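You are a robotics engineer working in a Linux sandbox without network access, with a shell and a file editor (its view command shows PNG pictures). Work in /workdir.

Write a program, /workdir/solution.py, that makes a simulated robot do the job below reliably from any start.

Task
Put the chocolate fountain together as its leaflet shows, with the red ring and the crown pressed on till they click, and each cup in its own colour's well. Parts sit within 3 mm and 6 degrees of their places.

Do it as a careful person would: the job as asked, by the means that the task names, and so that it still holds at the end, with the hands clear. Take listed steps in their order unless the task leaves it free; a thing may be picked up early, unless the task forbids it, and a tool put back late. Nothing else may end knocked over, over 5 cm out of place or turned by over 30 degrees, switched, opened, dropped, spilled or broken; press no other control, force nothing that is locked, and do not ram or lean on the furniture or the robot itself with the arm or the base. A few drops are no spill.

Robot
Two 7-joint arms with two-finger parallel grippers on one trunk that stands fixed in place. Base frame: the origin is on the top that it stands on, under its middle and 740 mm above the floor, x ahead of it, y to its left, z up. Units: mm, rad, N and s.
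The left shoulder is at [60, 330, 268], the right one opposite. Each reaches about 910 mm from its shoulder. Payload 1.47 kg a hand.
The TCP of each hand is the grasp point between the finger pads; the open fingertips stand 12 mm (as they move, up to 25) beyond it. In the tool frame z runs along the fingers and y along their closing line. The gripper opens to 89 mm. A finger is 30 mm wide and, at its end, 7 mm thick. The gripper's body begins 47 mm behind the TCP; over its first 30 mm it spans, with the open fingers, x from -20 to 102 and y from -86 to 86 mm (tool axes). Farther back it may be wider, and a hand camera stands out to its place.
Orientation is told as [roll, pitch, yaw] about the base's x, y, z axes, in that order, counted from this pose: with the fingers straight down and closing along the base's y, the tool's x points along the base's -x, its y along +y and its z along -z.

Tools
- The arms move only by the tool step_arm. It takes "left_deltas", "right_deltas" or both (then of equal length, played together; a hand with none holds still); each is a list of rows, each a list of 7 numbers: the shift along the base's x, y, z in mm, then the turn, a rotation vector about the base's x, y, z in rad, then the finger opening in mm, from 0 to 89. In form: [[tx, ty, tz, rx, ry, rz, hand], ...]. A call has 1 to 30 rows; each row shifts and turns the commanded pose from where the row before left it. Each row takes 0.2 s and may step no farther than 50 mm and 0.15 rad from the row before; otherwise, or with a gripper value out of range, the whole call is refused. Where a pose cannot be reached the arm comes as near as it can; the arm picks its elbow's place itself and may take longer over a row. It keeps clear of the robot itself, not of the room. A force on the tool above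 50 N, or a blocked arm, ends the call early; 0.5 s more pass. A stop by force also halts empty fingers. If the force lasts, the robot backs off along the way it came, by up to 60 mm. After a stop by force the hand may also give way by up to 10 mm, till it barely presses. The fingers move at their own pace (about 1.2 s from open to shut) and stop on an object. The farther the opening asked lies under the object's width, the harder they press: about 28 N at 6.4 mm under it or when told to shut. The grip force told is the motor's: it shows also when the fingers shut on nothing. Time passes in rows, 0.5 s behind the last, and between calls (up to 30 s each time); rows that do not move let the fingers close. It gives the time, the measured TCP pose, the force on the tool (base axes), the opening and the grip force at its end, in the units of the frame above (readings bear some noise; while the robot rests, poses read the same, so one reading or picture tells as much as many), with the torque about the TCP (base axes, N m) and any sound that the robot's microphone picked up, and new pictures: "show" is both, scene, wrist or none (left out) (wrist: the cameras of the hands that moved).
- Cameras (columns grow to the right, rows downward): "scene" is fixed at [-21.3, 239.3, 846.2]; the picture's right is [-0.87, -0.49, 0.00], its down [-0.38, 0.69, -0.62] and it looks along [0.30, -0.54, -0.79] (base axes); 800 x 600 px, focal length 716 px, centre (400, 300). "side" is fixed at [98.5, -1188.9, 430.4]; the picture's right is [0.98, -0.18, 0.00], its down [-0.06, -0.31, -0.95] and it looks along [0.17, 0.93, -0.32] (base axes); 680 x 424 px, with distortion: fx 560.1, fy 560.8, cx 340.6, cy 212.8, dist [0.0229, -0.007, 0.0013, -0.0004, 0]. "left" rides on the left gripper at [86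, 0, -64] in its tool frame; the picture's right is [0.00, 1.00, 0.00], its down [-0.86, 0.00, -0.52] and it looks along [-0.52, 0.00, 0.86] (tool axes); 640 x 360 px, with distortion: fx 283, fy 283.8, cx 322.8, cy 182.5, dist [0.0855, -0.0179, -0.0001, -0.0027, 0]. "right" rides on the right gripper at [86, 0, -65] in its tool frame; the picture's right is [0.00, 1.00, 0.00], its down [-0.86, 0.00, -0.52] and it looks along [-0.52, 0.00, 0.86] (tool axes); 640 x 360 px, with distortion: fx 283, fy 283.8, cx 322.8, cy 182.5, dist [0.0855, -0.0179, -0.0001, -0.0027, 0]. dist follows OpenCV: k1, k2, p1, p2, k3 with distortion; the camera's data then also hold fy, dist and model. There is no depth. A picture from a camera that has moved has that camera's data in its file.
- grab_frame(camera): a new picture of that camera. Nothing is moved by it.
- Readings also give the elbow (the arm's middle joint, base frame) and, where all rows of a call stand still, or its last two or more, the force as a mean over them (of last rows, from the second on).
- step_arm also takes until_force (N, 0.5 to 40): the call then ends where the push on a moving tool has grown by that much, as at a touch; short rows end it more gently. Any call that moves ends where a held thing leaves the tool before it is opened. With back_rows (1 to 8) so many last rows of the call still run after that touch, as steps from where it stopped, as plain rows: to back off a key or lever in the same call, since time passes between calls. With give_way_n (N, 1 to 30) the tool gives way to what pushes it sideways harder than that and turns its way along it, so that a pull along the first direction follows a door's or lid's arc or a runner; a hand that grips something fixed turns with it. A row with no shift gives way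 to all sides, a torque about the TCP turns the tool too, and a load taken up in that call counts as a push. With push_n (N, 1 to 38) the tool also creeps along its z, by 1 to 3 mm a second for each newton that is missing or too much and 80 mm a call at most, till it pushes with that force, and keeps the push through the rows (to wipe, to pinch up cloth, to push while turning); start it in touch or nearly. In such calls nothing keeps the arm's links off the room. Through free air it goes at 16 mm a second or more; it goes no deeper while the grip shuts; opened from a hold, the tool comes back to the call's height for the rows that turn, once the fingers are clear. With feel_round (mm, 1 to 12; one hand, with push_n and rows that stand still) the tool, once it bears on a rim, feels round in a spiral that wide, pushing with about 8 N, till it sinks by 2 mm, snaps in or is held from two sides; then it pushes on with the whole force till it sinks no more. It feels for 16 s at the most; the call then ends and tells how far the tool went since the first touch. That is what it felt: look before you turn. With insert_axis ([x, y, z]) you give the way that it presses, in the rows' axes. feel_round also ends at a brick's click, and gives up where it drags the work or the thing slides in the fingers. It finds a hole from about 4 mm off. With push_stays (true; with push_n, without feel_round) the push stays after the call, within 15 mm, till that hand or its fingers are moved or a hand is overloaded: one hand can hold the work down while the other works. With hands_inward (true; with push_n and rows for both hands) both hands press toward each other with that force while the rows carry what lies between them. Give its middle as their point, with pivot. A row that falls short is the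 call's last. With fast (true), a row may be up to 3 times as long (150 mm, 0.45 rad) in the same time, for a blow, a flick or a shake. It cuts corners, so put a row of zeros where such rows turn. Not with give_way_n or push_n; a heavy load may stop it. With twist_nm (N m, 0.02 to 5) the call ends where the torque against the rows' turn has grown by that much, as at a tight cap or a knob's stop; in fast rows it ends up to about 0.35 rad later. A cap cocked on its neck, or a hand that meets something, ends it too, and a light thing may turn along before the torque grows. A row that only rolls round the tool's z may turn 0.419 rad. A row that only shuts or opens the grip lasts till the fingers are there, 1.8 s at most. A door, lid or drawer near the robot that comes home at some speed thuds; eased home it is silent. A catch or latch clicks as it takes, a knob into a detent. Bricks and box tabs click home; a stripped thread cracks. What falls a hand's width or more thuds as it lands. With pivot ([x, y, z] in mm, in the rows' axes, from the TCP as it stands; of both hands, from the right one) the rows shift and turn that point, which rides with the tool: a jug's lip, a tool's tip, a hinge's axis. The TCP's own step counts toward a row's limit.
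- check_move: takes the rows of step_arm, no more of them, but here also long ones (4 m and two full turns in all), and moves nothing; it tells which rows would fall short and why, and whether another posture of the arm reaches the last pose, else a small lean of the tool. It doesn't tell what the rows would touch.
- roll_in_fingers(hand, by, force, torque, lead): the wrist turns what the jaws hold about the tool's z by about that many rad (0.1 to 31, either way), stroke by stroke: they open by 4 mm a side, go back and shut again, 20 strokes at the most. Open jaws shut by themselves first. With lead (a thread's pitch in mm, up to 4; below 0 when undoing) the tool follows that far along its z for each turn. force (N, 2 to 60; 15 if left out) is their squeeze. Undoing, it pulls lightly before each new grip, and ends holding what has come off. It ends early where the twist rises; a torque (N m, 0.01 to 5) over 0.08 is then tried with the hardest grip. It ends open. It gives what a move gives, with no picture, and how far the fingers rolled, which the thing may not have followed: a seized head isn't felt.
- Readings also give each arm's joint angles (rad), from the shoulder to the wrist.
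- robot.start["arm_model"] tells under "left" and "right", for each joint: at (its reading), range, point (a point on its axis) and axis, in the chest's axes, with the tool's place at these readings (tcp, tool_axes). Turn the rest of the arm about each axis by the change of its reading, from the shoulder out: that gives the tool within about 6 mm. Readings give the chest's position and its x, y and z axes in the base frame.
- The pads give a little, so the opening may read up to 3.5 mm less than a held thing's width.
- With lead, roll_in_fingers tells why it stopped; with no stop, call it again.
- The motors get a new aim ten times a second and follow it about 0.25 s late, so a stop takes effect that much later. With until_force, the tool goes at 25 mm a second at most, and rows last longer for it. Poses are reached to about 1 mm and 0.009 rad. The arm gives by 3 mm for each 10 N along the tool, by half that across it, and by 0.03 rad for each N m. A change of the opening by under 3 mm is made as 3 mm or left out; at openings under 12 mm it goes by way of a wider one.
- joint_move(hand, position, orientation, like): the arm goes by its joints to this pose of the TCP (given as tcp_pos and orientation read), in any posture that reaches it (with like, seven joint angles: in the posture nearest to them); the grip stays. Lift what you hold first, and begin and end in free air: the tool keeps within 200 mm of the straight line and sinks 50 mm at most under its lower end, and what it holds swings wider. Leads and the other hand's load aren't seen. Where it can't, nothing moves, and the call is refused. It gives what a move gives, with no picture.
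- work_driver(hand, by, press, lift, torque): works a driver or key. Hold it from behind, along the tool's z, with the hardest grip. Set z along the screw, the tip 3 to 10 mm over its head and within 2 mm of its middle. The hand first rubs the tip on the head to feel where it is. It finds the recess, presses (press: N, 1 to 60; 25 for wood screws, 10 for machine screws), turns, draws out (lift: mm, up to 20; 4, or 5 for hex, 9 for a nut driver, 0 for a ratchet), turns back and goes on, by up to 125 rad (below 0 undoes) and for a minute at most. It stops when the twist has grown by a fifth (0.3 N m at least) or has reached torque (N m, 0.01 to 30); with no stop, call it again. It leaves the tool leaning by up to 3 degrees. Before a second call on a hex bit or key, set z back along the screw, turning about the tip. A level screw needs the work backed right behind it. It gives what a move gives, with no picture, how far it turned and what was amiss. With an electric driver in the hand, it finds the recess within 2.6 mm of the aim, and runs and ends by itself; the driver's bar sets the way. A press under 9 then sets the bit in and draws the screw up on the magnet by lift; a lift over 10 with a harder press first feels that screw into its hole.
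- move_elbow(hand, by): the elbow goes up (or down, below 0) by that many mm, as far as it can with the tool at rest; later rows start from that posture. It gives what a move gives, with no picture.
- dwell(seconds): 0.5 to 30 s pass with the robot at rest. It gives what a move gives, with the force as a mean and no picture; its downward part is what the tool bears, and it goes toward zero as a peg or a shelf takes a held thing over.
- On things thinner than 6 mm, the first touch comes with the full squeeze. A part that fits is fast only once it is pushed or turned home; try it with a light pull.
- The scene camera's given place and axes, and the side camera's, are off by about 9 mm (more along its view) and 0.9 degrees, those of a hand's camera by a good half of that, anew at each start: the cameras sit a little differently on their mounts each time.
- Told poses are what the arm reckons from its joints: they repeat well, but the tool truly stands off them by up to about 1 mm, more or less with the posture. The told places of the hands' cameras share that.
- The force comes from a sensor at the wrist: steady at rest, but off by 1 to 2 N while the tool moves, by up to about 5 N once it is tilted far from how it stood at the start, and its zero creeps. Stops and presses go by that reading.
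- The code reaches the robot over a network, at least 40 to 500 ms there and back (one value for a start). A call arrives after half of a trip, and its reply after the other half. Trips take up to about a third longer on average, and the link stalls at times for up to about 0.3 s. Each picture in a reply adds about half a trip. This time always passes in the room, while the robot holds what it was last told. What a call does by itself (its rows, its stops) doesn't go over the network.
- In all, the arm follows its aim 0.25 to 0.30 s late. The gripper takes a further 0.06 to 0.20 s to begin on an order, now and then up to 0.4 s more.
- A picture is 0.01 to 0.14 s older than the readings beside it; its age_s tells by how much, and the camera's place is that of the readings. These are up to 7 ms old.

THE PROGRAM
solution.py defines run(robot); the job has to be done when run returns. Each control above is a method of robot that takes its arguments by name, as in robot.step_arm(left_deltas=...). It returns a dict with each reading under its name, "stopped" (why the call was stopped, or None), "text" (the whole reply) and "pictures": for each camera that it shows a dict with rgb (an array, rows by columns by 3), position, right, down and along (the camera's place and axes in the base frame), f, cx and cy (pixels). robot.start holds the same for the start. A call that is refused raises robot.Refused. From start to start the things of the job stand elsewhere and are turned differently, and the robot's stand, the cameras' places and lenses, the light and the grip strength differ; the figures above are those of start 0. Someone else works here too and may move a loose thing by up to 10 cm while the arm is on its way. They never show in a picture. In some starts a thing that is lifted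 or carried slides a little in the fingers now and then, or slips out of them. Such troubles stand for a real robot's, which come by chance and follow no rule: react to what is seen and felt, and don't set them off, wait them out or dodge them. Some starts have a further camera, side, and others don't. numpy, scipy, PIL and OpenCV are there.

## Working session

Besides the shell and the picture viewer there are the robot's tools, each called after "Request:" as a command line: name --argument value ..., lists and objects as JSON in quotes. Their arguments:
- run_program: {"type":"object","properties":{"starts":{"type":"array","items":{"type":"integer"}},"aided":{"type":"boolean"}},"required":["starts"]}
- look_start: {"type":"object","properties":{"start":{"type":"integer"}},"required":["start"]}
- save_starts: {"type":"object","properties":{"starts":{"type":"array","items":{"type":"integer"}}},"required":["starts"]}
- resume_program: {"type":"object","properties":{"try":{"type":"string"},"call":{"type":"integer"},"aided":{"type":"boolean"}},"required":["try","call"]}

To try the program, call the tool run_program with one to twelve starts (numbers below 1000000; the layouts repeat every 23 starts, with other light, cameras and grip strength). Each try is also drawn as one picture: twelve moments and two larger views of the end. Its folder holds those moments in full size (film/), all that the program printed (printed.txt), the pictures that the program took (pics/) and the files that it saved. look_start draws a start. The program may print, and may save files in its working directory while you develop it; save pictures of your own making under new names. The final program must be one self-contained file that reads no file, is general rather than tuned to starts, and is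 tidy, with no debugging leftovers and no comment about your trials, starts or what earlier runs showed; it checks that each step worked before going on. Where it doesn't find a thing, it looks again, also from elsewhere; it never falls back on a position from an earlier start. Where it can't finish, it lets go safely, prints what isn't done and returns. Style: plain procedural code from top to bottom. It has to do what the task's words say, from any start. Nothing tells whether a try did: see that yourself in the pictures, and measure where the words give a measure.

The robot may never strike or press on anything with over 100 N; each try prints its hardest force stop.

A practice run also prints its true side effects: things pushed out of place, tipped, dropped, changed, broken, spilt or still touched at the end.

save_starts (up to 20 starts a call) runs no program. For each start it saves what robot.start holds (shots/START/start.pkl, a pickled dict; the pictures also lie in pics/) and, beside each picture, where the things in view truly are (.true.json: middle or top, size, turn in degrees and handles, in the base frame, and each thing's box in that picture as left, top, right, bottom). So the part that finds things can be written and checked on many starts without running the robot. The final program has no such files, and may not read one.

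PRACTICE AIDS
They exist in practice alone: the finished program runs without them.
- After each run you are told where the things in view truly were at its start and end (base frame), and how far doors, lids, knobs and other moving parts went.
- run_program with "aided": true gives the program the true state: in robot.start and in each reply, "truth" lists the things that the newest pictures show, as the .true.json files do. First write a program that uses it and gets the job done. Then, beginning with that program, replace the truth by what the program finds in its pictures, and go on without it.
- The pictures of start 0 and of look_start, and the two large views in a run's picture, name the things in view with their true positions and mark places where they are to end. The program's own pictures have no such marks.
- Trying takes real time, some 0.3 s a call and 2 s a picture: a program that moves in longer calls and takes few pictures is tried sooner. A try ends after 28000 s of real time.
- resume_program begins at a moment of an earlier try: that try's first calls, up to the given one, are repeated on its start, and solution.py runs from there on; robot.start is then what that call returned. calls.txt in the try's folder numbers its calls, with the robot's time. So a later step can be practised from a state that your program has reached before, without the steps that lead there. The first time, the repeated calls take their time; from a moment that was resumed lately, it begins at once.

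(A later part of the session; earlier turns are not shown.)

```bash
cd /workdir; cat src/c_job.py
```

```text
from b_vision import *  # DEV
from devlog import *  # DEV


# ---------------------------------------------------------------- looking

POLE = (-20, 0, 70, 900)
# Places of the hand camera, 400 mm up, with the way that it faces; between them they show the whole table.
LOOKOUTS = [(220, -620, 90), (380, -620, 90), (300, -540, 60), (300, -300, 60), (380, -460, 150), (220, 100, 270),
            (300, 180, 270), (380, 100, 270), (300, -60, 300), (220, -460, 270), (380, -140, 0), (220, -220, 60)]
STACK = ["bowl", "ring", "auger", "tower", "large tier", "medium tier", "small tier", "crown"]
YAWS = turn(2, np.radians(np.arange(0, 360, 10)))


def look(robot):
    play(robot, rows_for(np.zeros(3), np.zeros(3), state["opening"], 1), show="wrist")
    reading = state["reading"]
    record(reading)  # DEV
    return make_view(reading["pictures"]["right"], *tool_pose(), reading["right_gripper_width"])


def obstacles(*leave_out):
    things = {**state["loose"], "base": state["base"]}
    return [POLE] + [cylinder for name, place in things.items() if name not in leave_out and place is not None
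                     for cylinder in cylinders_of(name, place)]


def fountain_top():
    return max(top for _, _, _, top in cylinders_of("base", state["base"]))


def not_fitted():
    return [name for name in STACK + CUPS if name not in state["fitted"]]


def rise(robot, height):
    """Goes straight up; a stop that only tells of a changed load does not end the move."""
    goal = tool_pose()[0] + height * UP
    return move_to(robot, goal, step=15) or move_to(robot, goal, step=5)


def rise_clear(robot):
    """Takes the hand straight up above everything that stands on the table."""
    if tool_pose()[0][2] < 190:
        rise(robot, 200 - tool_pose()[0][2])


def views_of_table(robot):
    """Pictures from all the look-outs; anything as tall as the tower may stand anywhere meanwhile."""
    rise_clear(robot)
    set_opening(robot, 0)
    cylinders, views = obstacles() + [(250, -250, 900, 140)], []
    aside = np.radians([0, 15, -15, 30, -30])
    for x, y, facing in LOOKOUTS:
        axes = turn(2, np.radians(facing) + aside) @ turn(1, 0.35) @ FINGERS_DOWN
        if go_to_any(robot, axes, [x, y, 400] - axes @ [86, 0, -65], 0, cylinders, 10 * np.abs(aside)):
            views.append(look(robot))
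    return views


def views_of_fountain(robot):
    """Close pictures of the fountain from three sides."""
    rise_clear(robot)
    set_opening(robot, 60)
    views, points = [], np.tile(state["base"][0] + (fountain_top() + 85) * UP, (12, 1))
    for axes in np.split(YAWS @ FINGERS_DOWN, 3):
        if go_to_any(robot, axes, points, 60, obstacles(), np.abs(np.arange(12) - 5.5)):
            views.append(look(robot))
    return views


def survey(robot):
    """Finds the base, the leaflet and the parts that are not yet fitted; returns its pictures if it found the base."""
    views = views_of_table(robot)
    if len(views) < 2:
        return []
    state["surveys"] += 1
    state["table colour"] = table_colour(views)
    base = state["base"]
    if base is None or rate(views, "base", base, 12)[0] < 0.5:
        base = find_base(views)
    note_sightings(views, "base", base, 16)
    calibrate()
    quality, base = rate(views, "base", base, 12)
    if quality < 0.5:
        return []
    state["base"] = base
    state["loose"] = find_parts(views, not_fitted(), cylinders_of("base", base))
    for name, place in state["loose"].items():
        note_sightings(views, name, place, 5)
    calibrate()
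    if not state["wells"]:
        state["wells"] = match_wells(views, base)
        (x, y, _), _, _ = find_leaflet(views)[0]
        state["leaflets"] = [(x - 5, y, LEAFLET[1] + 10), (x - 5, y + 1000, 400)]
    note("survey", len(views), quality, base[0], base[2], state["leaflets"][0], mount())  # DEV
    note("      ", *[f"{n[:2]} {p[0][0]:.0f},{p[0][1]:.0f} {max(q for q, r, m in state['rated'] if r is p):.2f}/{max(q for q, r, m in state['rated'] if r is not p and m == n):.2f}" for n, p in state["loose"].items()])  # DEV
    return views


def study_base(robot):
    """Measures the base's place from close by, which also settles the camera's calibration."""
    views = views_of_fountain(robot)
    note_sightings(views, "base", state["base"], 8)
    calibrate()
    state["base"] = fit(views, "base", state["base"], span_for("base", 8))[0]
    note("study", len(views), state["base"][0], state["base"][2], mount())  # DEV


def see_fountain(view):
    """Brings the fountain's place up to date; tells whether it shows near where it was."""
    place, share = fit([view], "base", state["base"], [8, 8, 0, 0, 0, 0.05])
    note("   fountain", share[0], place[0] - state["base"][0], place[2] - state["base"][2])  # DEV
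    if share[0] > 0.4:
        state["base"] = place
    return share[0] > 0.4


def is_seated(views, name):
    """Whether the pictures show a part on its seat; one that stands too high is noted as loose there."""
    seat = state["base"][0] + seat_of(name, state["base"][2])
    place, shares = fit(views, name, upright(seat), [1.5, 1.5, 25, 0, 0, np.pi * (name == "auger")])
    quality, over = quality_of(views, name, place, shares), place[0][2] - seat[2]
    note("   seated", quality, place[0] - seat)  # DEV
    if quality > 0.4 and over > 4:
        state["loose"][name] = place
    return quality > 0.4 and -6 < over <= 4


# ---------------------------------------------------------------- holding and carrying

# The width between the pads, and the height of the fingertips over the part's foot.
GRASP = {"base": (34, 55), "bowl": (42, 6), "ring": (44, 1.5), "auger": (25.6, 55), "tower": (40.7, 88),
         "large tier": (54.5, 17), "medium tier": (48.5, 16.5), "small tier": (43, 16.5), "crown": (49.5, 6),
         "cup": (40, 13)}
CARRY_HEIGHTS = np.arange(50, 330, 15)


def width_of(name):
    return GRASP[shape_of(name)][0]


def hold_for(name, lean):
    """The place of a part in the tool's frame when the hand takes it at this lean."""
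    width, tips = GRASP[shape_of(name)]
    axes = (turn(1, lean) @ FINGERS_DOWN).T
    return tip_reach(width) * UP - (tips + 15 * abs(np.sin(lean))) * axes[:, 2], axes, 0.0


def tool_for(point, yaw):
    """The tool's pose that brings the held part's foot upright to this point."""
    axes = yaw @ state["hold"][1].T
    return point - axes @ state["hold"][0], axes


def held_place():
    tcp, axes = tool_pose()
    return tcp + axes @ state["hold"][0], axes @ state["hold"][1], state["hold"][2]


def holding(name):
    return abs(state["reading"]["right_gripper_width"] + 1.5 - width_of(name)) < 4


def see_held(view, name, span):
    """Brings the held part's place in the fingers up to date; tells whether it shows there."""
    (origin, part_axes, spin), share = fit([view], name, held_place(), span)
    tcp, axes = tool_pose()
    note("   held", share[0], (origin - held_place()[0]) @ part_axes, (held_place()[1].T @ part_axes)[0, 2], state["reading"]["right_gripper_width"])  # DEV
    if share[0] > 0.35:
        state["hold"] = (origin - tcp) @ axes, axes.T @ part_axes, spin
    return share[0] > 0.35


def load_balls(name):
    """Balls round the held part, in the tool's frame."""
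    balls = [(*((r - 6) * heading(angle) + z * UP), 7) for r, z in SECTION[shape_of(name)] if r > 10
             for angle in np.arange(0, 6.2, 0.78)]
    return carried(np.array(balls), *state["hold"][:2])


def table_station(name, point):
    """A part's place on the table, the least and greatest height over it, the opening, and what is in the way."""
    return point, 0, max(height_of(name) - GRASP[shape_of(name)][1] + 50, 100), width_of(name) + 16, obstacles(name)


def seat_station(name):
    """The same for a part's seat. Where the palm would meet the fountain's top, the part is let go that much higher."""
    seat, opening = state["base"][0] + seat_of(name, state["base"][2]), width_of(name) + 8
    if name in CUPS:
        return seat, 0, 90, opening, [c for c in obstacles(name) if np.hypot(*(seat[:2] - c[:2])) > 5]
    origin, axes, _ = state["hold"]
    palm = (np.array([[-20, 0, -47], [20, 0, -47]]) - origin) @ axes[:, 2]
    top = fountain_top() - seat[2]
    return seat, max(top + 3 - palm.min(), 0), top + 40, opening, obstacles(name, "base")


def plan_station(point, low, high, opening, cylinders):
    """Ways to move the hold up and down at a station: postures at the top, with their yaws, clearances and costs."""
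    tcp, axes = tool_for(point, YAWS)
    lines = tcp[:, None] + np.linspace(low, high, 4)[:, None] * UP
    q, index, gap, cost = free_postures(axes, lines, opening, cylinders, state["shunned"])
    return q, YAWS[index], gap, cost


def shun(yaw):
    """Makes the planner avoid this yaw and those near it."""
    state["shunned"] = state["shunned"] + 12 * (YAWS[:, :, 0] @ yaw[:, 0] > 0.8)


def carry_path(name, start, end):
    """Postures and tool poses that take a part upright and low from one posture to another, over bare table for choice."""
    cylinders, load, along = obstacles(name), load_balls(name), np.linspace(0, 1, 21)
    q = np.linspace(start, end, len(along))
    origins, frames = link_frames(q)
    column = SHOULDER["right"] * [1, 1, 0]
    x, y, z = (origins[:, 7] + frames[:, 7] @ state["hold"][0] - column).T
    turned = frames[:, 7] @ state["hold"][1]
    yaw = np.unwrap(np.arctan2(turned[:, 1, 0] - turned[:, 0, 1], turned[:, 0, 0] + turned[:, 1, 1]))
    radius, bearing, yaw = (v[0] + along * (v[-1] - v[0]) for v in (np.hypot(x, y), np.arctan2(y, x), yaw))
    ways = []
    for bulge in (0, 50, -50, 100, -100, 150):
        points = column + (radius + bulge * np.sin(np.pi * along))[:, None] * heading(bearing)
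        tcp, axes = tool_for(points, turn(2, yaw))
        gaps = hand_clearance(tcp[:, None] + CARRY_HEIGHTS[:, None] * UP, axes[:, None], width_of(name), cylinders, load)
        needed = np.maximum(((gaps < 15) * (CARRY_HEIGHTS + 15)).max(1), np.where(along < 1, CARRY_HEIGHTS[0], z[-1]))
        heights = (needed - 600 * np.maximum(np.abs(along[:, None] - along) - along[1], 0)).max(1)
        over_things = gap_to_room(carried(load, tcp, axes), cylinders) < 8
        if heights.max() <= CARRY_HEIGHTS[-1]:
            risk = np.linalg.norm(np.diff(points, axis=0), axis=1) @ (50 + heights + 150 * over_things)[1:]
            ways.append((risk, tcp + heights[:, None] * UP, axes))
    for _, tcp, axes in sorted(ways, key=lambda way: way[0]):
        path, reached = follow(q, tcp, axes)
        smooth = reached.all() and np.abs(np.diff(path, axis=0)).max() < 0.4
        if smooth and arm_clearance(path, width_of(name), cylinders, load).min() > 0:
            return path, tcp, axes
    return None


def plan_carry(name, starts, costs, station):
    """The best carry from one of these postures to a station, or None if there is no room at either end.

    Returns the index of its start, its last posture with that one's yaw and clearance, and its upright path if any."""
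    ends, yaws, gaps, end_costs = plan_station(*station)
    cost = joint_distance(starts[:, None], ends) + costs[:, None] + end_costs
    first = None
    for _ in range(8 if cost.size else 0):
        i, j = np.unravel_index(np.argmin(cost), cost.shape)
        plan = i, ends[j], yaws[j], gaps[j], carry_path(name, starts[i], ends[j])
        if plan[4] is not None:
            return plan
        first = first or plan
        cost += 20 * np.outer(joint_distance(starts, starts[i]) < 2.5, joint_distance(ends, ends[j]) < 2.5)
    return first


def plan_grasp(name, point):
    """Chooses a hold that leaves room to take, carry and fit a part; returns the posture and yaw over it, or None."""
    choices = []
    for rank, lean in enumerate((0.7, 0.5, 0.85, -0.7, -0.5, -0.85, 0.3, 0) if name in CUPS else (0, 0.2, -0.2, 0.35, -0.35)):
        state["hold"] = hold_for(name, lean)
        starts, yaws, gaps, costs = plan_station(*table_station(name, point))
        if not len(starts):
            continue
        costs = costs + 0.25 * joint_distance(starts, joints())
        i, room = np.argmin(costs), ENOUGH_ROOM
        if name != "base":
            plan = plan_carry(name, starts, costs, seat_station(name))
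            if plan is None:
                continue
            i, room = plan[0], min(plan[3], ENOUGH_ROOM) - 10 * (plan[4] is None)
        choices.append((min(room, gaps[i], 10) - 0.4 * rank, lean, starts[i], yaws[i]))
        if min(room, gaps[i]) > 8:
            break
    if not choices:
        return None
    score, lean, posture, yaw = max(choices, key=lambda choice: choice[0])
    state["hold"] = hold_for(name, lean)
    note(name, "lean", lean, score)  # DEV
    return posture, yaw


def follow_path(robot, path, tcp, axes):
    """Moves the tool slowly through these poses, and keeps the arm to the postures planned for them."""
    for part in np.array_split(np.arange(len(path)), 5):
        rows, (here, here_axes) = [], tool_pose()
        for k in part:
            rows += rows_for(tcp[k] - here, Rotation.from_matrix(axes[k] @ here_axes.T).as_rotvec(), state["opening"], 20)
            here, here_axes = tcp[k], axes[k]
        if not play(robot, rows):
            return False
        trace.append((round(float(np.abs(joints() - path[part[-1]]).max()), 2), round(float(np.linalg.norm(tool_pose()[0] - here))), round(float(held_place()[0][2]))))  # DEV
        if np.abs(joints() - path[part[-1]]).max() > 0.12:
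            step_joints(robot, path[part[-1]])
        if state["reading"]["stopped"] or np.linalg.norm(tool_pose()[0] - here) > 10:
            return False
    return True


def carry(robot, name, station):
    """Takes the held part to the top of a station; returns the yaw at which it got there, or None."""
    plan = plan_carry(name, joints()[None], np.zeros(1), station)
    if plan is None:
        return None
    _, posture, yaw, _, path = plan
    if path is None:
        rise_clear(robot)
        arrived = holding(name) and travel(robot, posture, obstacles(name), load_balls(name))
    else:
        arrived = follow_path(robot, *path)
    note("   carried", arrived, path is not None, plan[3], trace, state["reading"]["stopped"]); trace.clear()  # DEV
    if arrived and settle_at(robot, *tool_for(station[0] + station[2] * UP, yaw)):
        return yaw
    shun(yaw)
    return None


def go_down_to(robot, name, place, yaw):
    """Lowers the open hand round a part, looking on the way; returns the part's place, or None if it has gone."""
    for height in (20, 0):
        view = look(robot)
        quality, found = rate([view], name, place, 8)
        note("   seen", quality, found[0] - place[0])  # DEV
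        if quality < 0.45:
            return None
        note_sightings([view], name, found, 2)
        calibrate()
        place = rate([view], name, found, 2)[1]
        settle_at(robot, *tool_for(place[0] + (held_place()[0][2] - place[0][2]) * UP, yaw))
        if not move_to(robot, *tool_for(place[0] + height * UP, yaw), step=4, until_force=6):
            note("   blocked", held_place()[0])  # DEV
            shun(yaw)
            return None
    if settle_at(robot, *tool_for(place[0], yaw)):
        return place
    note("   short", held_place()[0])  # DEV
    shun(yaw)
    return None


def grasp(robot, name, place):
    """Takes hold of a part that stands upright; tells whether it is in the fingers."""
    plan = plan_grasp(name, place[0])
    if plan is None:
        state["loose"].pop(name, None)
        return False
    (posture, yaw), (point, _, hover, opening, _) = plan, table_station(name, place[0])
    set_opening(robot, opening)
    if not (travel(robot, posture, obstacles()) and settle_at(robot, *tool_for(point + hover * UP, yaw))):
        note("   not reached", state["reading"]["stopped"])  # DEV
        shun(yaw)
        return False
    state["loose"].pop(name, None)
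    place = go_down_to(robot, name, place, yaw)
    if place is not None:
        set_opening(robot, width_of(name) - 9)
        if holding(name):
            state["hold"] = (*state["hold"][:2], place[2] - np.arctan2(yaw[1, 0], yaw[0, 0]))
            see_held(look(robot), name, [3, 2, 0, 0, 0, 0.3 * (name == "auger")])
            return True
        note("   no grip", state["reading"]["right_gripper_width"])  # DEV
        set_opening(robot, opening)
    rise(robot, point[2] + hover - held_place()[0][2])
    return False


# ---------------------------------------------------------------- fitting a part

CLICKING = ("ring", "crown")


def force():
    return np.array(state["reading"]["right_force"], float) - state["free force"]


def note_free_force():
    state["free force"] = np.array(state["reading"]["right_force"], float)


def clicked():
    return "snap" in state["heard"]


def lower(robot, point, yaw):
    """Lowers the held part's foot to the point, or till it touches something; tells whether it touched."""
    height = held_place()[0][2] - point[2]
    for over in np.linspace(height, 0, int(abs(height) / 30) + 2)[1:]:
        if not move_to(robot, *tool_for(point + over * UP, yaw), step=2, until_force=5):
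            return True
    return False


def press(robot, limit, depth, keep_place=0.0):
    """Presses down in small steps and gives way sideways, till a click, the force limit or the depth; eases off."""
    start = tool_pose()[0]
    for _ in range(int(0.7 * limit + depth)):
        back = start - tool_pose()[0]
        if clicked() or force()[2] > limit or back[2] > depth:
            break
        aside = np.clip(0.1 * force()[:2] + keep_place * back[:2], -1, 1)
        play(robot, rows_for(np.r_[aside, -1.2], np.zeros(3), state["opening"], 2))
        trace.append(force().round().astype(int).tolist())  # DEV
    note("   pressed", tool_pose()[0] - start, state["heard"], len(trace), trace[-4:]); trace.clear()  # DEV
    for _ in range(3):
        if force()[2] > 3:
            play(robot, rows_for(0.3 * force()[2] * UP, np.zeros(3), state["opening"], 2))


def feel_for_hole(robot):
    rows = [[0, 0, 0, 0, 0, 0, float(state["opening"])]] * 5
    play(robot, rows, push_n=10, feel_round=4, insert_axis=[0, 0, -1])
    note("   felt", held_place()[0])  # DEV


def work_home(robot, name, seat, low, yaw):
    """Lowers the held part onto its seat, and feels for the way where it catches; tells whether it got there."""
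    aim = seat + (low if low > 0 else -5) * UP
    twists = [0.22, 0.22, -0.66, -0.22] if name == "auger" else []
    for remedy in twists + ["press", "press", "feel", "press", None]:
        touched = lower(robot, aim, yaw)
        over = held_place()[0][2] - seat[2] - low
        note("   lowered", touched, held_place()[0] - seat, state["heard"])  # DEV
        if not holding(name):
            return False
        if not touched:
            return over < 5
        if over < 3 or clicked():
            if low == 0:
                press(robot, 25 if name in CLICKING else 7, 3)
            return True
        if remedy == "press":
            press(robot, 10, 3)
            aim[:2] = held_place()[0][:2]
        elif remedy == "feel":
            feel_for_hole(robot)
            aim[:2] = held_place()[0][:2]
        elif remedy:
            rise(robot, 3)
            yaw = turn(2, remedy) @ yaw
            move_to(robot, *tool_for(held_place()[0], yaw))
    return False


def centre_on_pin(robot):
    """Turns the seated auger to both ends of its play on the hex pin, and leaves it halfway between them."""
    rise(robot, 1)
    pivot, ends = (held_place()[0] - tool_pose()[0]).tolist(), []
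    for way in (1, -1):
        play(robot, [[0, 0, 0, 0, 0, 0.016 * way, float(state["opening"])]] * 30, twist_nm=0.06, pivot=pivot)
        ends.append(tool_pose()[1])
    back = Rotation.from_matrix(ends[0] @ ends[1].T).as_rotvec()[2] / 2
    note("   play", np.degrees(2 * back))  # DEV
    play(robot, rows_for(np.zeros(3), back * UP, state["opening"], 2), pivot=pivot)


def press_till_click(robot, name):
    """Presses on a seated part's upper rim with the ends of the fingers, each time from another side, till it clicks."""
    (inner, _), (outer, top) = SECTION[name][:2]
    for _ in range(4):
        if clicked():
            break
        point = state["base"][0] + (SEAT[name] + top) * UP
        opening = max(inner + outer - 7, 36)
        state["hold"] = tip_reach(opening) * UP, FINGERS_DOWN, 0.0
        rise(robot, point[2] + 30 - held_place()[0][2])
        set_opening(robot, opening)
        postures_over, yaws, _, costs = plan_station(point, 0, 30, opening, obstacles("base"))
        if not len(costs):
            break
        best = np.argmin(costs + 3 * joint_distance(postures_over, joints()))
        shun(yaws[best])
        if joint_distance(postures_over[best], joints()) > 0.5 and not travel(robot, postures_over[best], obstacles()):
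            continue
        settle_at(robot, *tool_for(point + 30 * UP, yaws[best]))
        see_fountain(look(robot))
        point[:2] = state["base"][0][:2]
        settle_at(robot, *tool_for(point + 14 * UP, yaws[best]))
        note_free_force()
        lower(robot, point - 3 * UP, yaws[best])
        press(robot, 42, held_place()[0][2] - point[2] + 6, keep_place=0.6)


def insert(robot, name):
    """Takes the held part to its seat; tells whether it got there. If not, the hand is clear of the fountain."""
    yaw = carry(robot, name, seat_station(name))
    if yaw is None:
        return False
    for nearer in (50, 60) if name in CUPS else (28, 30):
        view = look(robot)
        slide = [6, 2, 12, 0, 0.25 * (name not in CUPS), 0.5 * (name == "auger")]
        if not (holding(name) and see_held(view, name, slide)
                and see_fountain(dict(view, load=carried(load_balls(name), *tool_pose())[:, :3]))):
            break
        seat, low, high, _, _ = seat_station(name)
        settle_at(robot, *tool_for(seat + (high - nearer) * UP, yaw))
    else:
        note_free_force()
        state["heard"] = ""
        if work_home(robot, name, seat, low, yaw):
            return True
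    seat, _, high, _, _ = seat_station(name)
    rise(robot, seat[2] + high - held_place()[0][2])
    shun(yaw)
    return False


def put_down(robot, name, point):
    """Stands the held part on the table again."""
    for _ in range(4):
        yaw = carry(robot, name, table_station(name, point * [1, 1, 0])) if holding(name) else None
        if yaw is not None:
            lower(robot, point * [1, 1, 0] - 20 * UP, yaw)
            set_opening(robot, width_of(name) + 16)
            rise(robot, height_of(name) + 40)
            break


def fit_part(robot, name):
    """Takes one part and puts it on its seat; tells whether it is seen there."""
    place = state["loose"][name]
    if not grasp(robot, name, place):
        return False
    state["shunned"] = np.zeros(len(YAWS))
    if not any(holding(name) and insert(robot, name) for _ in range(3)):
        put_down(robot, name, place[0])
        return False
    if name == "auger":
        centre_on_pin(robot)
    set_opening(robot, width_of(name) + 8)
    rise(robot, max(height_of(name) - GRASP[shape_of(name)][1] + 30, 80))
    return is_seated([look(robot)], name)


# ---------------------------------------------------------------- the job

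WELL_ROOM = 155


def distances_from_column(origin, spin):
    wells = origin[..., None, :] + WELL_RADIUS * heading(np.asarray(spin)[..., None] + WELL_ANGLES)
    return wells, np.linalg.norm((wells - SHOULDER["right"])[..., :2], axis=-1)


def roomier_stand():
    """A small shift and turn of the base that leaves the hand room between the wells and the arm's column."""
    origin, _, spin = state["base"]
    shifts = np.arange(-44, 45, 2)
    x, y, turned = (a.ravel() for a in np.meshgrid(shifts, shifts, np.linspace(-0.44, 0.44, 23)))
    middles = origin + np.stack([x, y, 0 * x], 1)
    wells, distances = distances_from_column(middles, spin + turned)
    bulk_moved = np.linalg.norm(middles - origin + 27 * (heading(spin + turned) - heading(spin)), axis=1)
    cost = (np.maximum(WELL_ROOM - distances, 0) ** 2).sum(1) + np.hypot(x, y) + 40 * np.abs(turned)
    cost += 1e6 * (np.maximum(np.hypot(x, y), bulk_moved) > 44)
    for cx, cy, radius, _ in obstacles("base"):
        gap = np.minimum(np.hypot(middles[:, 0] - cx, middles[:, 1] - cy) - 66,
                         np.hypot(wells[..., 0] - cx, wells[..., 1] - cy).min(1) - 24) - radius
        cost += 0.5 * np.maximum(35 - gap, 0) ** 2 + 1e6 * (gap < 8)
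    best, staying = np.argmin(cost), np.argmin(np.hypot(x, y) + np.abs(turned))
    note("stand", distances[staying], distances[best], x[best], y[best], turned[best])  # DEV
    return (middles[best], turned[best]) if cost[best] < cost[staying] - 60 else None


def make_room(robot):
    """Slides the base a little by its boss, with half its weight taken, if its wells are too near the arm."""
    for _ in range(3):
        stand = roomier_stand()
        if stand is None:
            return
        if grasp(robot, "base", state["base"]):
            break
        survey(robot)
        study_base(robot)
    else:
        return
    note_free_force()
    axes = tool_pose()[1]
    play(robot, rows_for(2.4 * UP, np.zeros(3), state["opening"], 2))
    play(robot, rows_for(stand[0] - held_place()[0] * [1, 1, 0], stand[1] * UP, state["opening"], 2), until_force=15)
    note("   slid", force(), state["reading"]["stopped"])  # DEV
    play(robot, rows_for(np.clip([0.15, 0.15, 0.3] * force(), -4, 4), np.zeros(3), state["opening"], 2))
    set_opening(robot, 50)
    turned = Rotation.from_matrix(tool_pose()[1] @ axes.T).as_rotvec()[2]
    state["base"] = upright(held_place()[0] * [1, 1, 0], state["base"][2] + turned)
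    state["surveys"] += 1
    study_base(robot)


def cups_in_turn():
    """The cups, those first whose wells leave the hand least room."""
    distances = distances_from_column(state["base"][0], state["base"][2])[1] - [0, 20, 0]
    return sorted(CUPS, key=lambda cup: np.interp(state["wells"][cup], WELL_ANGLES, distances))


def do_step(robot, name):
    """Fits one part, and looks for it anew whenever it is not where it should be; tells whether it is home."""
    state["shunned"], state["heard"] = np.zeros(len(YAWS)), ""
    for _ in range(7):
        if name in state["loose"]:
            seated = fit_part(robot, name)
        else:
            survey(robot)
            seated = name not in state["loose"] and is_seated(views_of_fountain(robot), name)
        if seated:
            state["fitted"].append(name)
            if name in CLICKING:
                press_till_click(robot, name)
                rise(robot, 60)
                if not clicked():
                    print(f"Not done: the {name} was not heard to click")
            return True
    return False


def assemble(robot):
    park_left_arm(robot)
    if not (survey(robot) or survey(robot)):
        return
    study_base(robot)
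    make_room(robot)
    if not all(do_step(robot, name) for name in STACK):
        return
    for cup in cups_in_turn():
        do_step(robot, cup)


def run(robot):
    state.update(reading=robot.start, opening=89, heard="", leaflets=[(430, -150, 800)], mount=np.zeros(6),
                 sightings=[], surveys=0, base=None, wells={}, loose={}, fitted=[], shunned=np.zeros(len(YAWS)))
    try:  # DEV
        pass; assemble(robot)  # DEV
    finally:  # DEV
        dump()  # DEV
    # FINAL assemble(robot)
    rise_clear(robot)
    if not_fitted():
        print("Not done:", ", ".join(not_fitted()))
```

```bash
cd /workdir; cat src/a_motion.py
```

```text
"""Assemble the chocolate fountain with the right arm and its hand camera. Units: mm, rad, N."""
import cv2
import numpy as np
from scipy.ndimage import gaussian_filter1d
from scipy.optimize import least_squares, linear_sum_assignment
from scipy.spatial.transform import Rotation

UP = np.array([0.0, 0.0, 1.0])
FINGERS_DOWN = np.diag([-1.0, 1.0, -1.0])

# ---------------------------------------------------------------- the arm

SHOULDER = {"left": np.array([60.0, 330, 268]), "right": np.array([60.0, -330, 268])}
MIRROR = {"left": np.array([-1, 1, -1, 1, -1, 1, -1]), "right": np.ones(7)}
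UPPER_ARM = np.array([52.5, 0, 293])
FOREARM = np.array([-77.5, 0, 342.5])
WRIST_TO_TCP = np.array([-76, 0, 246.8])
JOINT_LOW = np.array([-2.95, -1.75, -2.95, 0.3, -2.95, -1.55, -2.92])
JOINT_HIGH = np.array([2.95, 1.75, 2.95, 3.0, 2.95, 2.9, 2.92])
# Capsules round the links: link, one end, other end, radius.
CAPSULES = [
    (0, (0, 0, -260), (0, 0, -190), 70), (0, (0, 0, -160), (0, 0, -130), 58),
    (1, (0, 5, -108), (0, -8, 0), 56), (1, (0, 0, -40), (0, 31, 0), 52),
    (2, (0, 76, 0), (0, 74, 100), 52), (2, (0, 60, 105), (0, 0, 110), 48), (2, (0, 0, 40), (0, 0, 170), 44),
    (3, (0, 0, 170), (52, 5, 293), 46),
    (4, (0, 5, 0), (0, -70, 0), 43), (4, (0, -65, 0), (-70, -50, 70), 36), (4, (-77, 0, 90), (-77, 0, 170), 42),
    (5, (0, 0, -170), (0, -55, -70), 38), (5, (0, -55, -70), (0, -55, 0), 32),
    (6, (0, -40, 0), (5, 7, 0), 42), (6, (0, 0, 0), (-76, 0, 0), 38), (6, (-76, 0, -10), (-76, 0, 80), 39),
]
ARM_BALLS = np.array([(link, *point, radius) for link, a, b, radius in CAPSULES
                      for point in np.linspace(a, b, int(np.linalg.norm(np.subtract(a, b)) / 32) + 2)])
ARM_LINK = ARM_BALLS[:, 0].astype(int)
SELF_MARGIN, ENOUGH_ROOM = 15, 15

state = {"random": np.random.default_rng(0)}


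def turn(axis, angle):
    """Rotation matrices about the x (0), y (1) or z (2) axis."""
    angle = np.asarray(angle, float)
    i, j = (axis + 1) % 3, (axis + 2) % 3
    out = np.zeros(angle.shape + (3, 3))
    out[..., axis, axis] = 1
    out[..., i, i] = out[..., j, j] = np.cos(angle)
    out[..., j, i] = np.sin(angle)
    out[..., i, j] = -np.sin(angle)
    return out


def link_frames(q, hand="right"):
    """Origins and axes of the foot, the six links and the tool."""
    q = np.asarray(q, float) * MIRROR[hand] + [0, 0, 0, 0, 0, 0, np.pi]
    axes = [turn(2, 0 * q[..., 0])]
    for j in range(7):
        axes.append(axes[-1] @ turn(1 if j % 2 else 2, q[..., j]))
    shoulder = SHOULDER[hand] + 0 * q[..., :3]
    elbow = shoulder + axes[3] @ UPPER_ARM
    wrist = elbow + axes[4] @ FOREARM
    tcp = wrist + axes[6] @ WRIST_TO_TCP
    return np.stack([shoulder] * 4 + [elbow, wrist, wrist, tcp], -2), np.stack(axes, -3)


def postures(tcp, axes):
    """Postures of the right arm for each of these tool poses, with the index of the pose that each reaches."""
    q7 = np.linspace(-2.85, 2.85, 58)
    link6 = axes[:, None] @ turn(2, -q7 - np.pi)
    d = np.einsum("nkji,nj->nki", link6, SHOULDER["right"] - tcp) + WRIST_TO_TCP
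    a, b = np.linalg.norm(UPPER_ARM), np.linalg.norm(FOREARM)
    bend = np.arccos(UPPER_ARM[2] / a) + np.arccos(FOREARM[2] / b)
    found = []
    with np.errstate(invalid="ignore"):
        q4 = np.arccos(((d * d).sum(-1) - a * a - b * b) / (2 * a * b)) + bend
        u = -FOREARM - turn(1, -q4) @ UPPER_ARM
        roll = np.arcsin(-d[..., 1] / u[..., 0])
        for q5 in (roll, np.pi - roll):
            q6 = np.arctan2(u[..., 0] * np.cos(q5), u[..., 2]) - np.arctan2(d[..., 0], d[..., 2])
            m = link6 @ turn(1, -q6) @ turn(2, -q5) @ turn(1, -q4)
            for s in (1, -1):
                found.append(np.stack([np.arctan2(s * m[..., 1, 2], s * m[..., 0, 2]), s * np.arccos(m[..., 2, 2]),
                                       np.arctan2(s * m[..., 2, 1], -s * m[..., 2, 0]), q4, q5, q6, q7 + 0 * q4], -1))
        q = (np.concatenate(found, 1) + np.pi) % (2 * np.pi) - np.pi
    allowed = ((q > JOINT_LOW) & (q < JOINT_HIGH)).all(-1)
    return q[allowed], np.nonzero(allowed)[0]


def follow(q, tcp, axes):
    """The postures once the tool has gone on to these poses with the least motion of the joints, and which got there."""
    for _ in range(30):
        origins, frames = link_frames(q)
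        error = np.hstack([tcp - origins[:, 7], 150 * np.cross(frames[:, 7], axes, axis=-2).sum(-1)])
        size = np.linalg.norm(error, axis=1) + 1e-9
        if size.max() < 1:
            break
        spin = np.stack([frames[:, j + 1, :, 1 if j % 2 else 2] for j in range(7)], 1)
        jacobian = np.concatenate([np.cross(spin, origins[:, 7:] - origins[:, 1:]), 300 * spin], -1)
        wanted = (error * np.minimum(20 / size, 1)[:, None])[..., None]
        q = q + (jacobian @ np.linalg.solve(jacobian.swapaxes(1, 2) @ jacobian + 10 * np.eye(6), wanted))[..., 0]
    return q, size < 3


def tip_reach(opening):
    """How far the fingertips stand beyond the TCP."""
    return np.sqrt(55 ** 2 - (opening / 2 - 9) ** 2) - 30


def finger_balls(opening):
    tip, y = tip_reach(opening), opening / 2
    one = [(x, y + 3.5, tip - z, 3.5) for x in (-12, 0, 12) for z in (3, 13, 24, 36)]
    one += [(0, y + 5.5, tip - z, 7) for z in (17, 29, 41)] + [(x, y + 3, tip - 52, 7) for x in (-8, 8)]
    return np.vstack([one, np.array(one) * [1, -1, 1, 1]])


def palm_balls(opening):
    tip, y = tip_reach(opening), opening / 2
    side = [(0, y + 17, tip - 55, 9), (0, y + 31, tip - 72, 13), (0, y + 18, tip - 83, 10), (-9, 39, -58, 10),
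            (9, 39, -58, 10), (0, 28, -69, 22), (0, 22, -95, 28), (0, 13, -125, 33)]
    middle = [(0, 0, -69, 22), (-37, 0, -88, 20), (-37, 0, -103, 20), (89, 0, -73, 17), (70, 0, -97, 10),
              (52, 0, -108, 10), (0, 0, -160, 39)]
    return np.vstack([side, np.array(side) * [1, -1, 1, 1], middle])


def carried(balls, origin, axes):
    """Balls given in a moving frame, in the base frame."""
    centres = origin[..., None, :] + balls[:, :3] @ axes.swapaxes(-1, -2)
    return np.concatenate([centres, balls[:, 3:] + 0 * centres[..., :1]], -1)


def arm_balls(q, hand="right"):
    origins, axes = link_frames(q, hand)
    local = ARM_BALLS[:, 1:] * [1, -1 if hand == "left" else 1, 1, 1]
    return np.concatenate([carried(local[ARM_LINK == k], origins[..., k, :], axes[..., k, :, :]) for k in range(7)], -2)


def gap_between(a, b):
    """Least gap between two sets of balls."""
    a, b = a.astype(np.float32), b.astype(np.float32)
    p, q = a[..., :3], b[..., :3]
    square = (p * p).sum(-1)[..., None] + (q * q).sum(-1)[..., None, :] - 2 * p @ q.swapaxes(-1, -2)
    return (np.sqrt(np.abs(square)) - a[..., 3:] - b[..., None, :, 3]).min((-1, -2))


def gap_to_room(balls, cylinders):
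    """Least gap from balls to upright cylinders (x, y, radius, top) and to the leaflets."""
    x, y, z, radius = np.moveaxis(balls.astype(np.float32), -1, 0)
    gap = np.full(x.shape, 999, np.float32)
    for cx, cy, r, top in np.array(cylinders, np.float32).reshape(-1, 4):
        side, over = np.hypot(x - cx, y - cy) - r, z - top
        gap = np.minimum(gap, np.where((side > 0) & (over > 0), np.hypot(side, over), np.maximum(side, over)))
    for foot_x, foot_y, half_width in state["leaflets"]:
        face = (foot_x - x) * 0.85 + z * 0.53
        gap = np.minimum(gap, np.maximum(np.maximum(face, z - 270), np.abs(y - foot_y) - half_width))
        gap = np.minimum(gap, np.maximum(foot_x + 160 - x, z - 380))
    return (gap - radius).min(-1)


def hand_clearance(tcp, axes, opening, cylinders, load=None):
    """Clearance of the hand and what it holds; the palm has to stay well above the table as well."""
    palm, fingers = carried(palm_balls(opening), tcp, axes), carried(finger_balls(opening), tcp, axes)
    gap = np.minimum(gap_to_room(palm, cylinders), gap_to_room(fingers, cylinders) + 6)
    if load is not None:
        gap = np.minimum(gap, gap_to_room(carried(load, tcp, axes), cylinders))
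    return np.minimum(gap, (palm[..., 2] - palm[..., 3]).min(-1) - 8)


def arm_clearance(q, opening, cylinders, load=None):
    """Clearance of the right arm from the room, from itself and from the left arm."""
    origins, axes = link_frames(q)
    arm = arm_balls(q)
    hand = np.vstack([palm_balls(opening), finger_balls(opening)[::3]] + ([] if load is None else [load]))
    hand = carried(hand, origins[:, 7], axes[:, 7])
    moving = arm[:, ARM_LINK >= 2]
    wrist = np.concatenate([arm[:, ARM_LINK == 6], hand], 1)
    own = np.min([gap_between(arm[:, ARM_LINK <= 3], wrist), gap_between(arm[:, ARM_LINK <= 2], arm[:, ARM_LINK == 5]),
                  gap_between(arm[:, ARM_LINK <= 1], arm[:, ARM_LINK == 4])], 0)
    other = gap_between(np.concatenate([moving[:, ::2], hand[:, :23]], 1), state["left arm"])
    limits = np.minimum(q - JOINT_LOW, JOINT_HIGH - q).min(-1)
    return np.min([gap_to_room(moving, cylinders) - 12, (moving[..., 2] - moving[..., 3]).min(-1) - 35,
                   own - SELF_MARGIN, other - 35, 8 + 200 * limits], 0)


def free_postures(axes, lines, opening, cylinders, penalty):
    """Ways for the arm to follow one of several lines of points, each line with its own tool orientation.

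    Returns the postures at the end of the line and, for each, its line's index, its clearance and a cost."""
    room = hand_clearance(lines, axes[:, None], opening, cylinders).min(1)
    roomy = np.nonzero(room > 0)[0]
    q, index = postures(lines[roomy, 0], axes[roomy])
    index = roomy[index]
    gap, awkward = room[index], 0.5 * np.abs(q[:, [2, 4]]).sum(1) + 4 * (np.abs(q[:, 6]) > 2.4)
    for k in range(lines.shape[1]):
        if len(q):
            q, reached = follow(q, lines[index, k], axes[index])
            gap = np.minimum(gap, arm_clearance(q, opening, cylinders)) - 999 * ~reached
            merit = np.minimum(gap, ENOUGH_ROOM) - penalty[index]
            kept = np.nonzero((gap > 0) & (merit > merit.max() - 10))[0]
            kept = kept[np.argsort(gap[kept])[::-1][::len(kept) // 400 + 1]]
            q, index, gap, awkward = q[kept], index[kept], gap[kept], awkward[kept]
    return q, index, gap, awkward + penalty[index] - np.minimum(gap, ENOUGH_ROOM)


def joint_distance(a, b):
    return np.abs(a - b) @ [1, 1, 2, 1, 2, 1, 0.7]


# ---------------------------------------------------------------- moving

def joints():
    return np.array(state["reading"]["right_joint angles"], float)


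def tool_pose(hand="right"):
    reading = state["reading"]
    return (np.array(reading[hand + "_tcp_pos"], float),
            Rotation.from_euler("xyz", reading[hand + "_orientation"]).as_matrix() @ FINGERS_DOWN)


def rows_for(shift, spin, opening, step):
    count = int(max(np.linalg.norm(shift) / step, np.linalg.norm(spin) / 0.1)) + 1
    return [[*(np.r_[shift, spin] / count).tolist(), float(opening)]] * count


def play(robot, rows, hand="right", **options):
    """Plays rows; tells whether they ran to their end."""
    for k in range(0, len(rows), 30):
        state["reading"] = robot.step_arm(**{hand + "_deltas": rows[k:k + 30]}, **options)
        state["heard"] += str(state["reading"].get("heard", ""))
        if state["reading"]["stopped"]:
            return False
    return True


def move_to(robot, tcp, axes=None, step=25, **options):
    """Moves the right tool in a straight line; tells whether nothing stopped it."""
    here, here_axes = tool_pose()
    spin = np.zeros(3) if axes is None else Rotation.from_matrix(axes @ here_axes.T).as_rotvec()
    return play(robot, rows_for(tcp - here, spin, state["opening"], step), **options)


def settle_at(robot, tcp, axes):
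    """Corrects the tool's pose till the readings agree with it."""
    for _ in range(3):
        here, here_axes = tool_pose()
        if np.linalg.norm(here - tcp) < 0.5 and np.abs(here_axes - axes).max() < 0.005:
            break
        move_to(robot, tcp, axes, step=10)
    return np.linalg.norm(tool_pose()[0] - tcp) < 2


def set_opening(robot, opening):
    state["opening"] = opening
    play(robot, [[0, 0, 0, 0, 0, 0, float(opening)]])


def park_left_arm(robot):
    here = tool_pose("left")[0]
    lift = np.array([0, 0, max(380 - here[2], 0)])
    away = np.array([300, 430, 380]) - here - lift
    play(robot, rows_for(lift, np.zeros(3), 89, 40) + rows_for(away, np.zeros(3), 89, 40), "left")
    q = state["reading"]["left_joint angles"]
    state["left arm"] = np.vstack([arm_balls(q, "left"), carried(palm_balls(89), *tool_pose("left"))])[::2]


def route_clearance(route, cylinders, load):
    """Clearance along a route through joint space; more is asked of its middle than of its ends."""
    q = np.vstack([np.linspace(a, b, int(np.abs(b - a).max() / 0.07) + 2) for a, b in zip(route, route[1:])])
    origins, axes = link_frames(q)
    tcp, opening = origins[:, 7], state["reading"]["right_gripper_width"]
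    from_ends = np.minimum(*(np.linalg.norm(origins[:, 4:] - origins[k, 4:], axis=-1).max(1) for k in (0, -1)))
    hand = hand_clearance(tcp, axes[:, 7], opening, cylinders, load)
    arm = arm_clearance(q, opening, cylinders, load)
    low = carried(finger_balls(opening) if load is None else load, tcp, axes[:, 7])
    height = (low[..., 2] - low[..., 3]).min(1)
    slack = np.inf
    for gap, wanted in ((hand, 35), (arm, 10), (height, 150)):
        floor = min(gap[0], gap[-1], wanted) - 3
        slack = min(slack, (gap - np.minimum(floor + 0.15 * np.maximum(from_ends - 40, 0), wanted - 3)).min())
    return slack


def find_route(start, goal, cylinders, load):
    """A clear route through joint space, by way of one or two more postures if need be."""
    random = state["random"]
    route, slack = [start, goal], route_clearance([start, goal], cylinders, load)
    for k in range(1500):
        if slack >= 0:
            break
        if k % 2 and len(route) > 2:
            vias = [via + random.normal(0, 0.1, 7) for via in route[1:-1]]
        else:
            vias = [start + t * (goal - start) + random.normal(0, min(0.15 + k / 300, 0.9), 7)
                    for t in ([0.5] if k % 4 else [0.2, 0.8])]
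        trial = [start, *np.clip(vias, JOINT_LOW, JOINT_HIGH), goal]
        trial_slack = route_clearance(trial, cylinders, load)
        if trial_slack > slack:
            route, slack = trial, trial_slack
    if slack < 0: print("   route", k, round(float(slack), 1))  # DEV
    return route if slack > -8 else None


def step_joints(robot, q):
    """One move by the joints; tells whether the arm arrived in that posture."""
    origins, axes = link_frames(q)
    orientation = Rotation.from_matrix(axes[7] @ FINGERS_DOWN).as_euler("xyz")
    try:
        state["reading"] = robot.joint_move(hand="right", position=origins[7].tolist(),
                                            orientation=orientation.tolist(), like=q.tolist())
    except robot.Refused:
        print("   refused", joints().round(2), q.round(2), str(sys.exc_info()[1])[:160])  # DEV
        return False
    if np.abs(joints() - q).max() > 0.25 or state["reading"]["stopped"]: print("   landed off", (joints() - q).round(2), q.round(2), state["reading"]["stopped"])  # DEV
    return True


def travel(robot, goal, cylinders, load=None):
    """Goes to a posture in short moves by the joints; plans anew where the arm strays from the route."""
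    route = None
    for _ in range(40):
        route = route or find_route(joints(), goal, cylinders, load)
        if route is None:
            return False
        here, target = route[:2]
        length = np.abs(target - here)[:6].max() + 1e-6
        for stride in (0.8, 0.4, 0.55, 0.25, 0.12):
            share = 1 / np.ceil(length / stride)
            route[0] = here + share * (target - here)
            if step_joints(robot, route[0]):
                break
        else:
            return False
        if state["reading"]["stopped"]:
            return False
        if np.abs(joints() - route[0]).max() > 0.3:
            if share == 1 and len(route) == 2:
                return False
            route = None
        elif share == 1:
            route = route[1:]
            if len(route) == 1:
                return True
    return False


def go_to_any(robot, axes, points, opening, cylinders, penalty):
    """Takes the empty hand to the handiest of several poses; tells whether it got there."""
    q, _, _, cost = free_postures(axes, points[:, None], opening, cylinders, penalty)
    cost = cost + 0.25 * joint_distance(q, joints())
    for _ in range(2):
        if len(q) and travel(robot, q[np.argmin(cost)], cylinders):
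            return True
        cost = cost + 20 * (joint_distance(q, q[np.argmin(cost)]) < 2) if len(q) else cost
    return False
```

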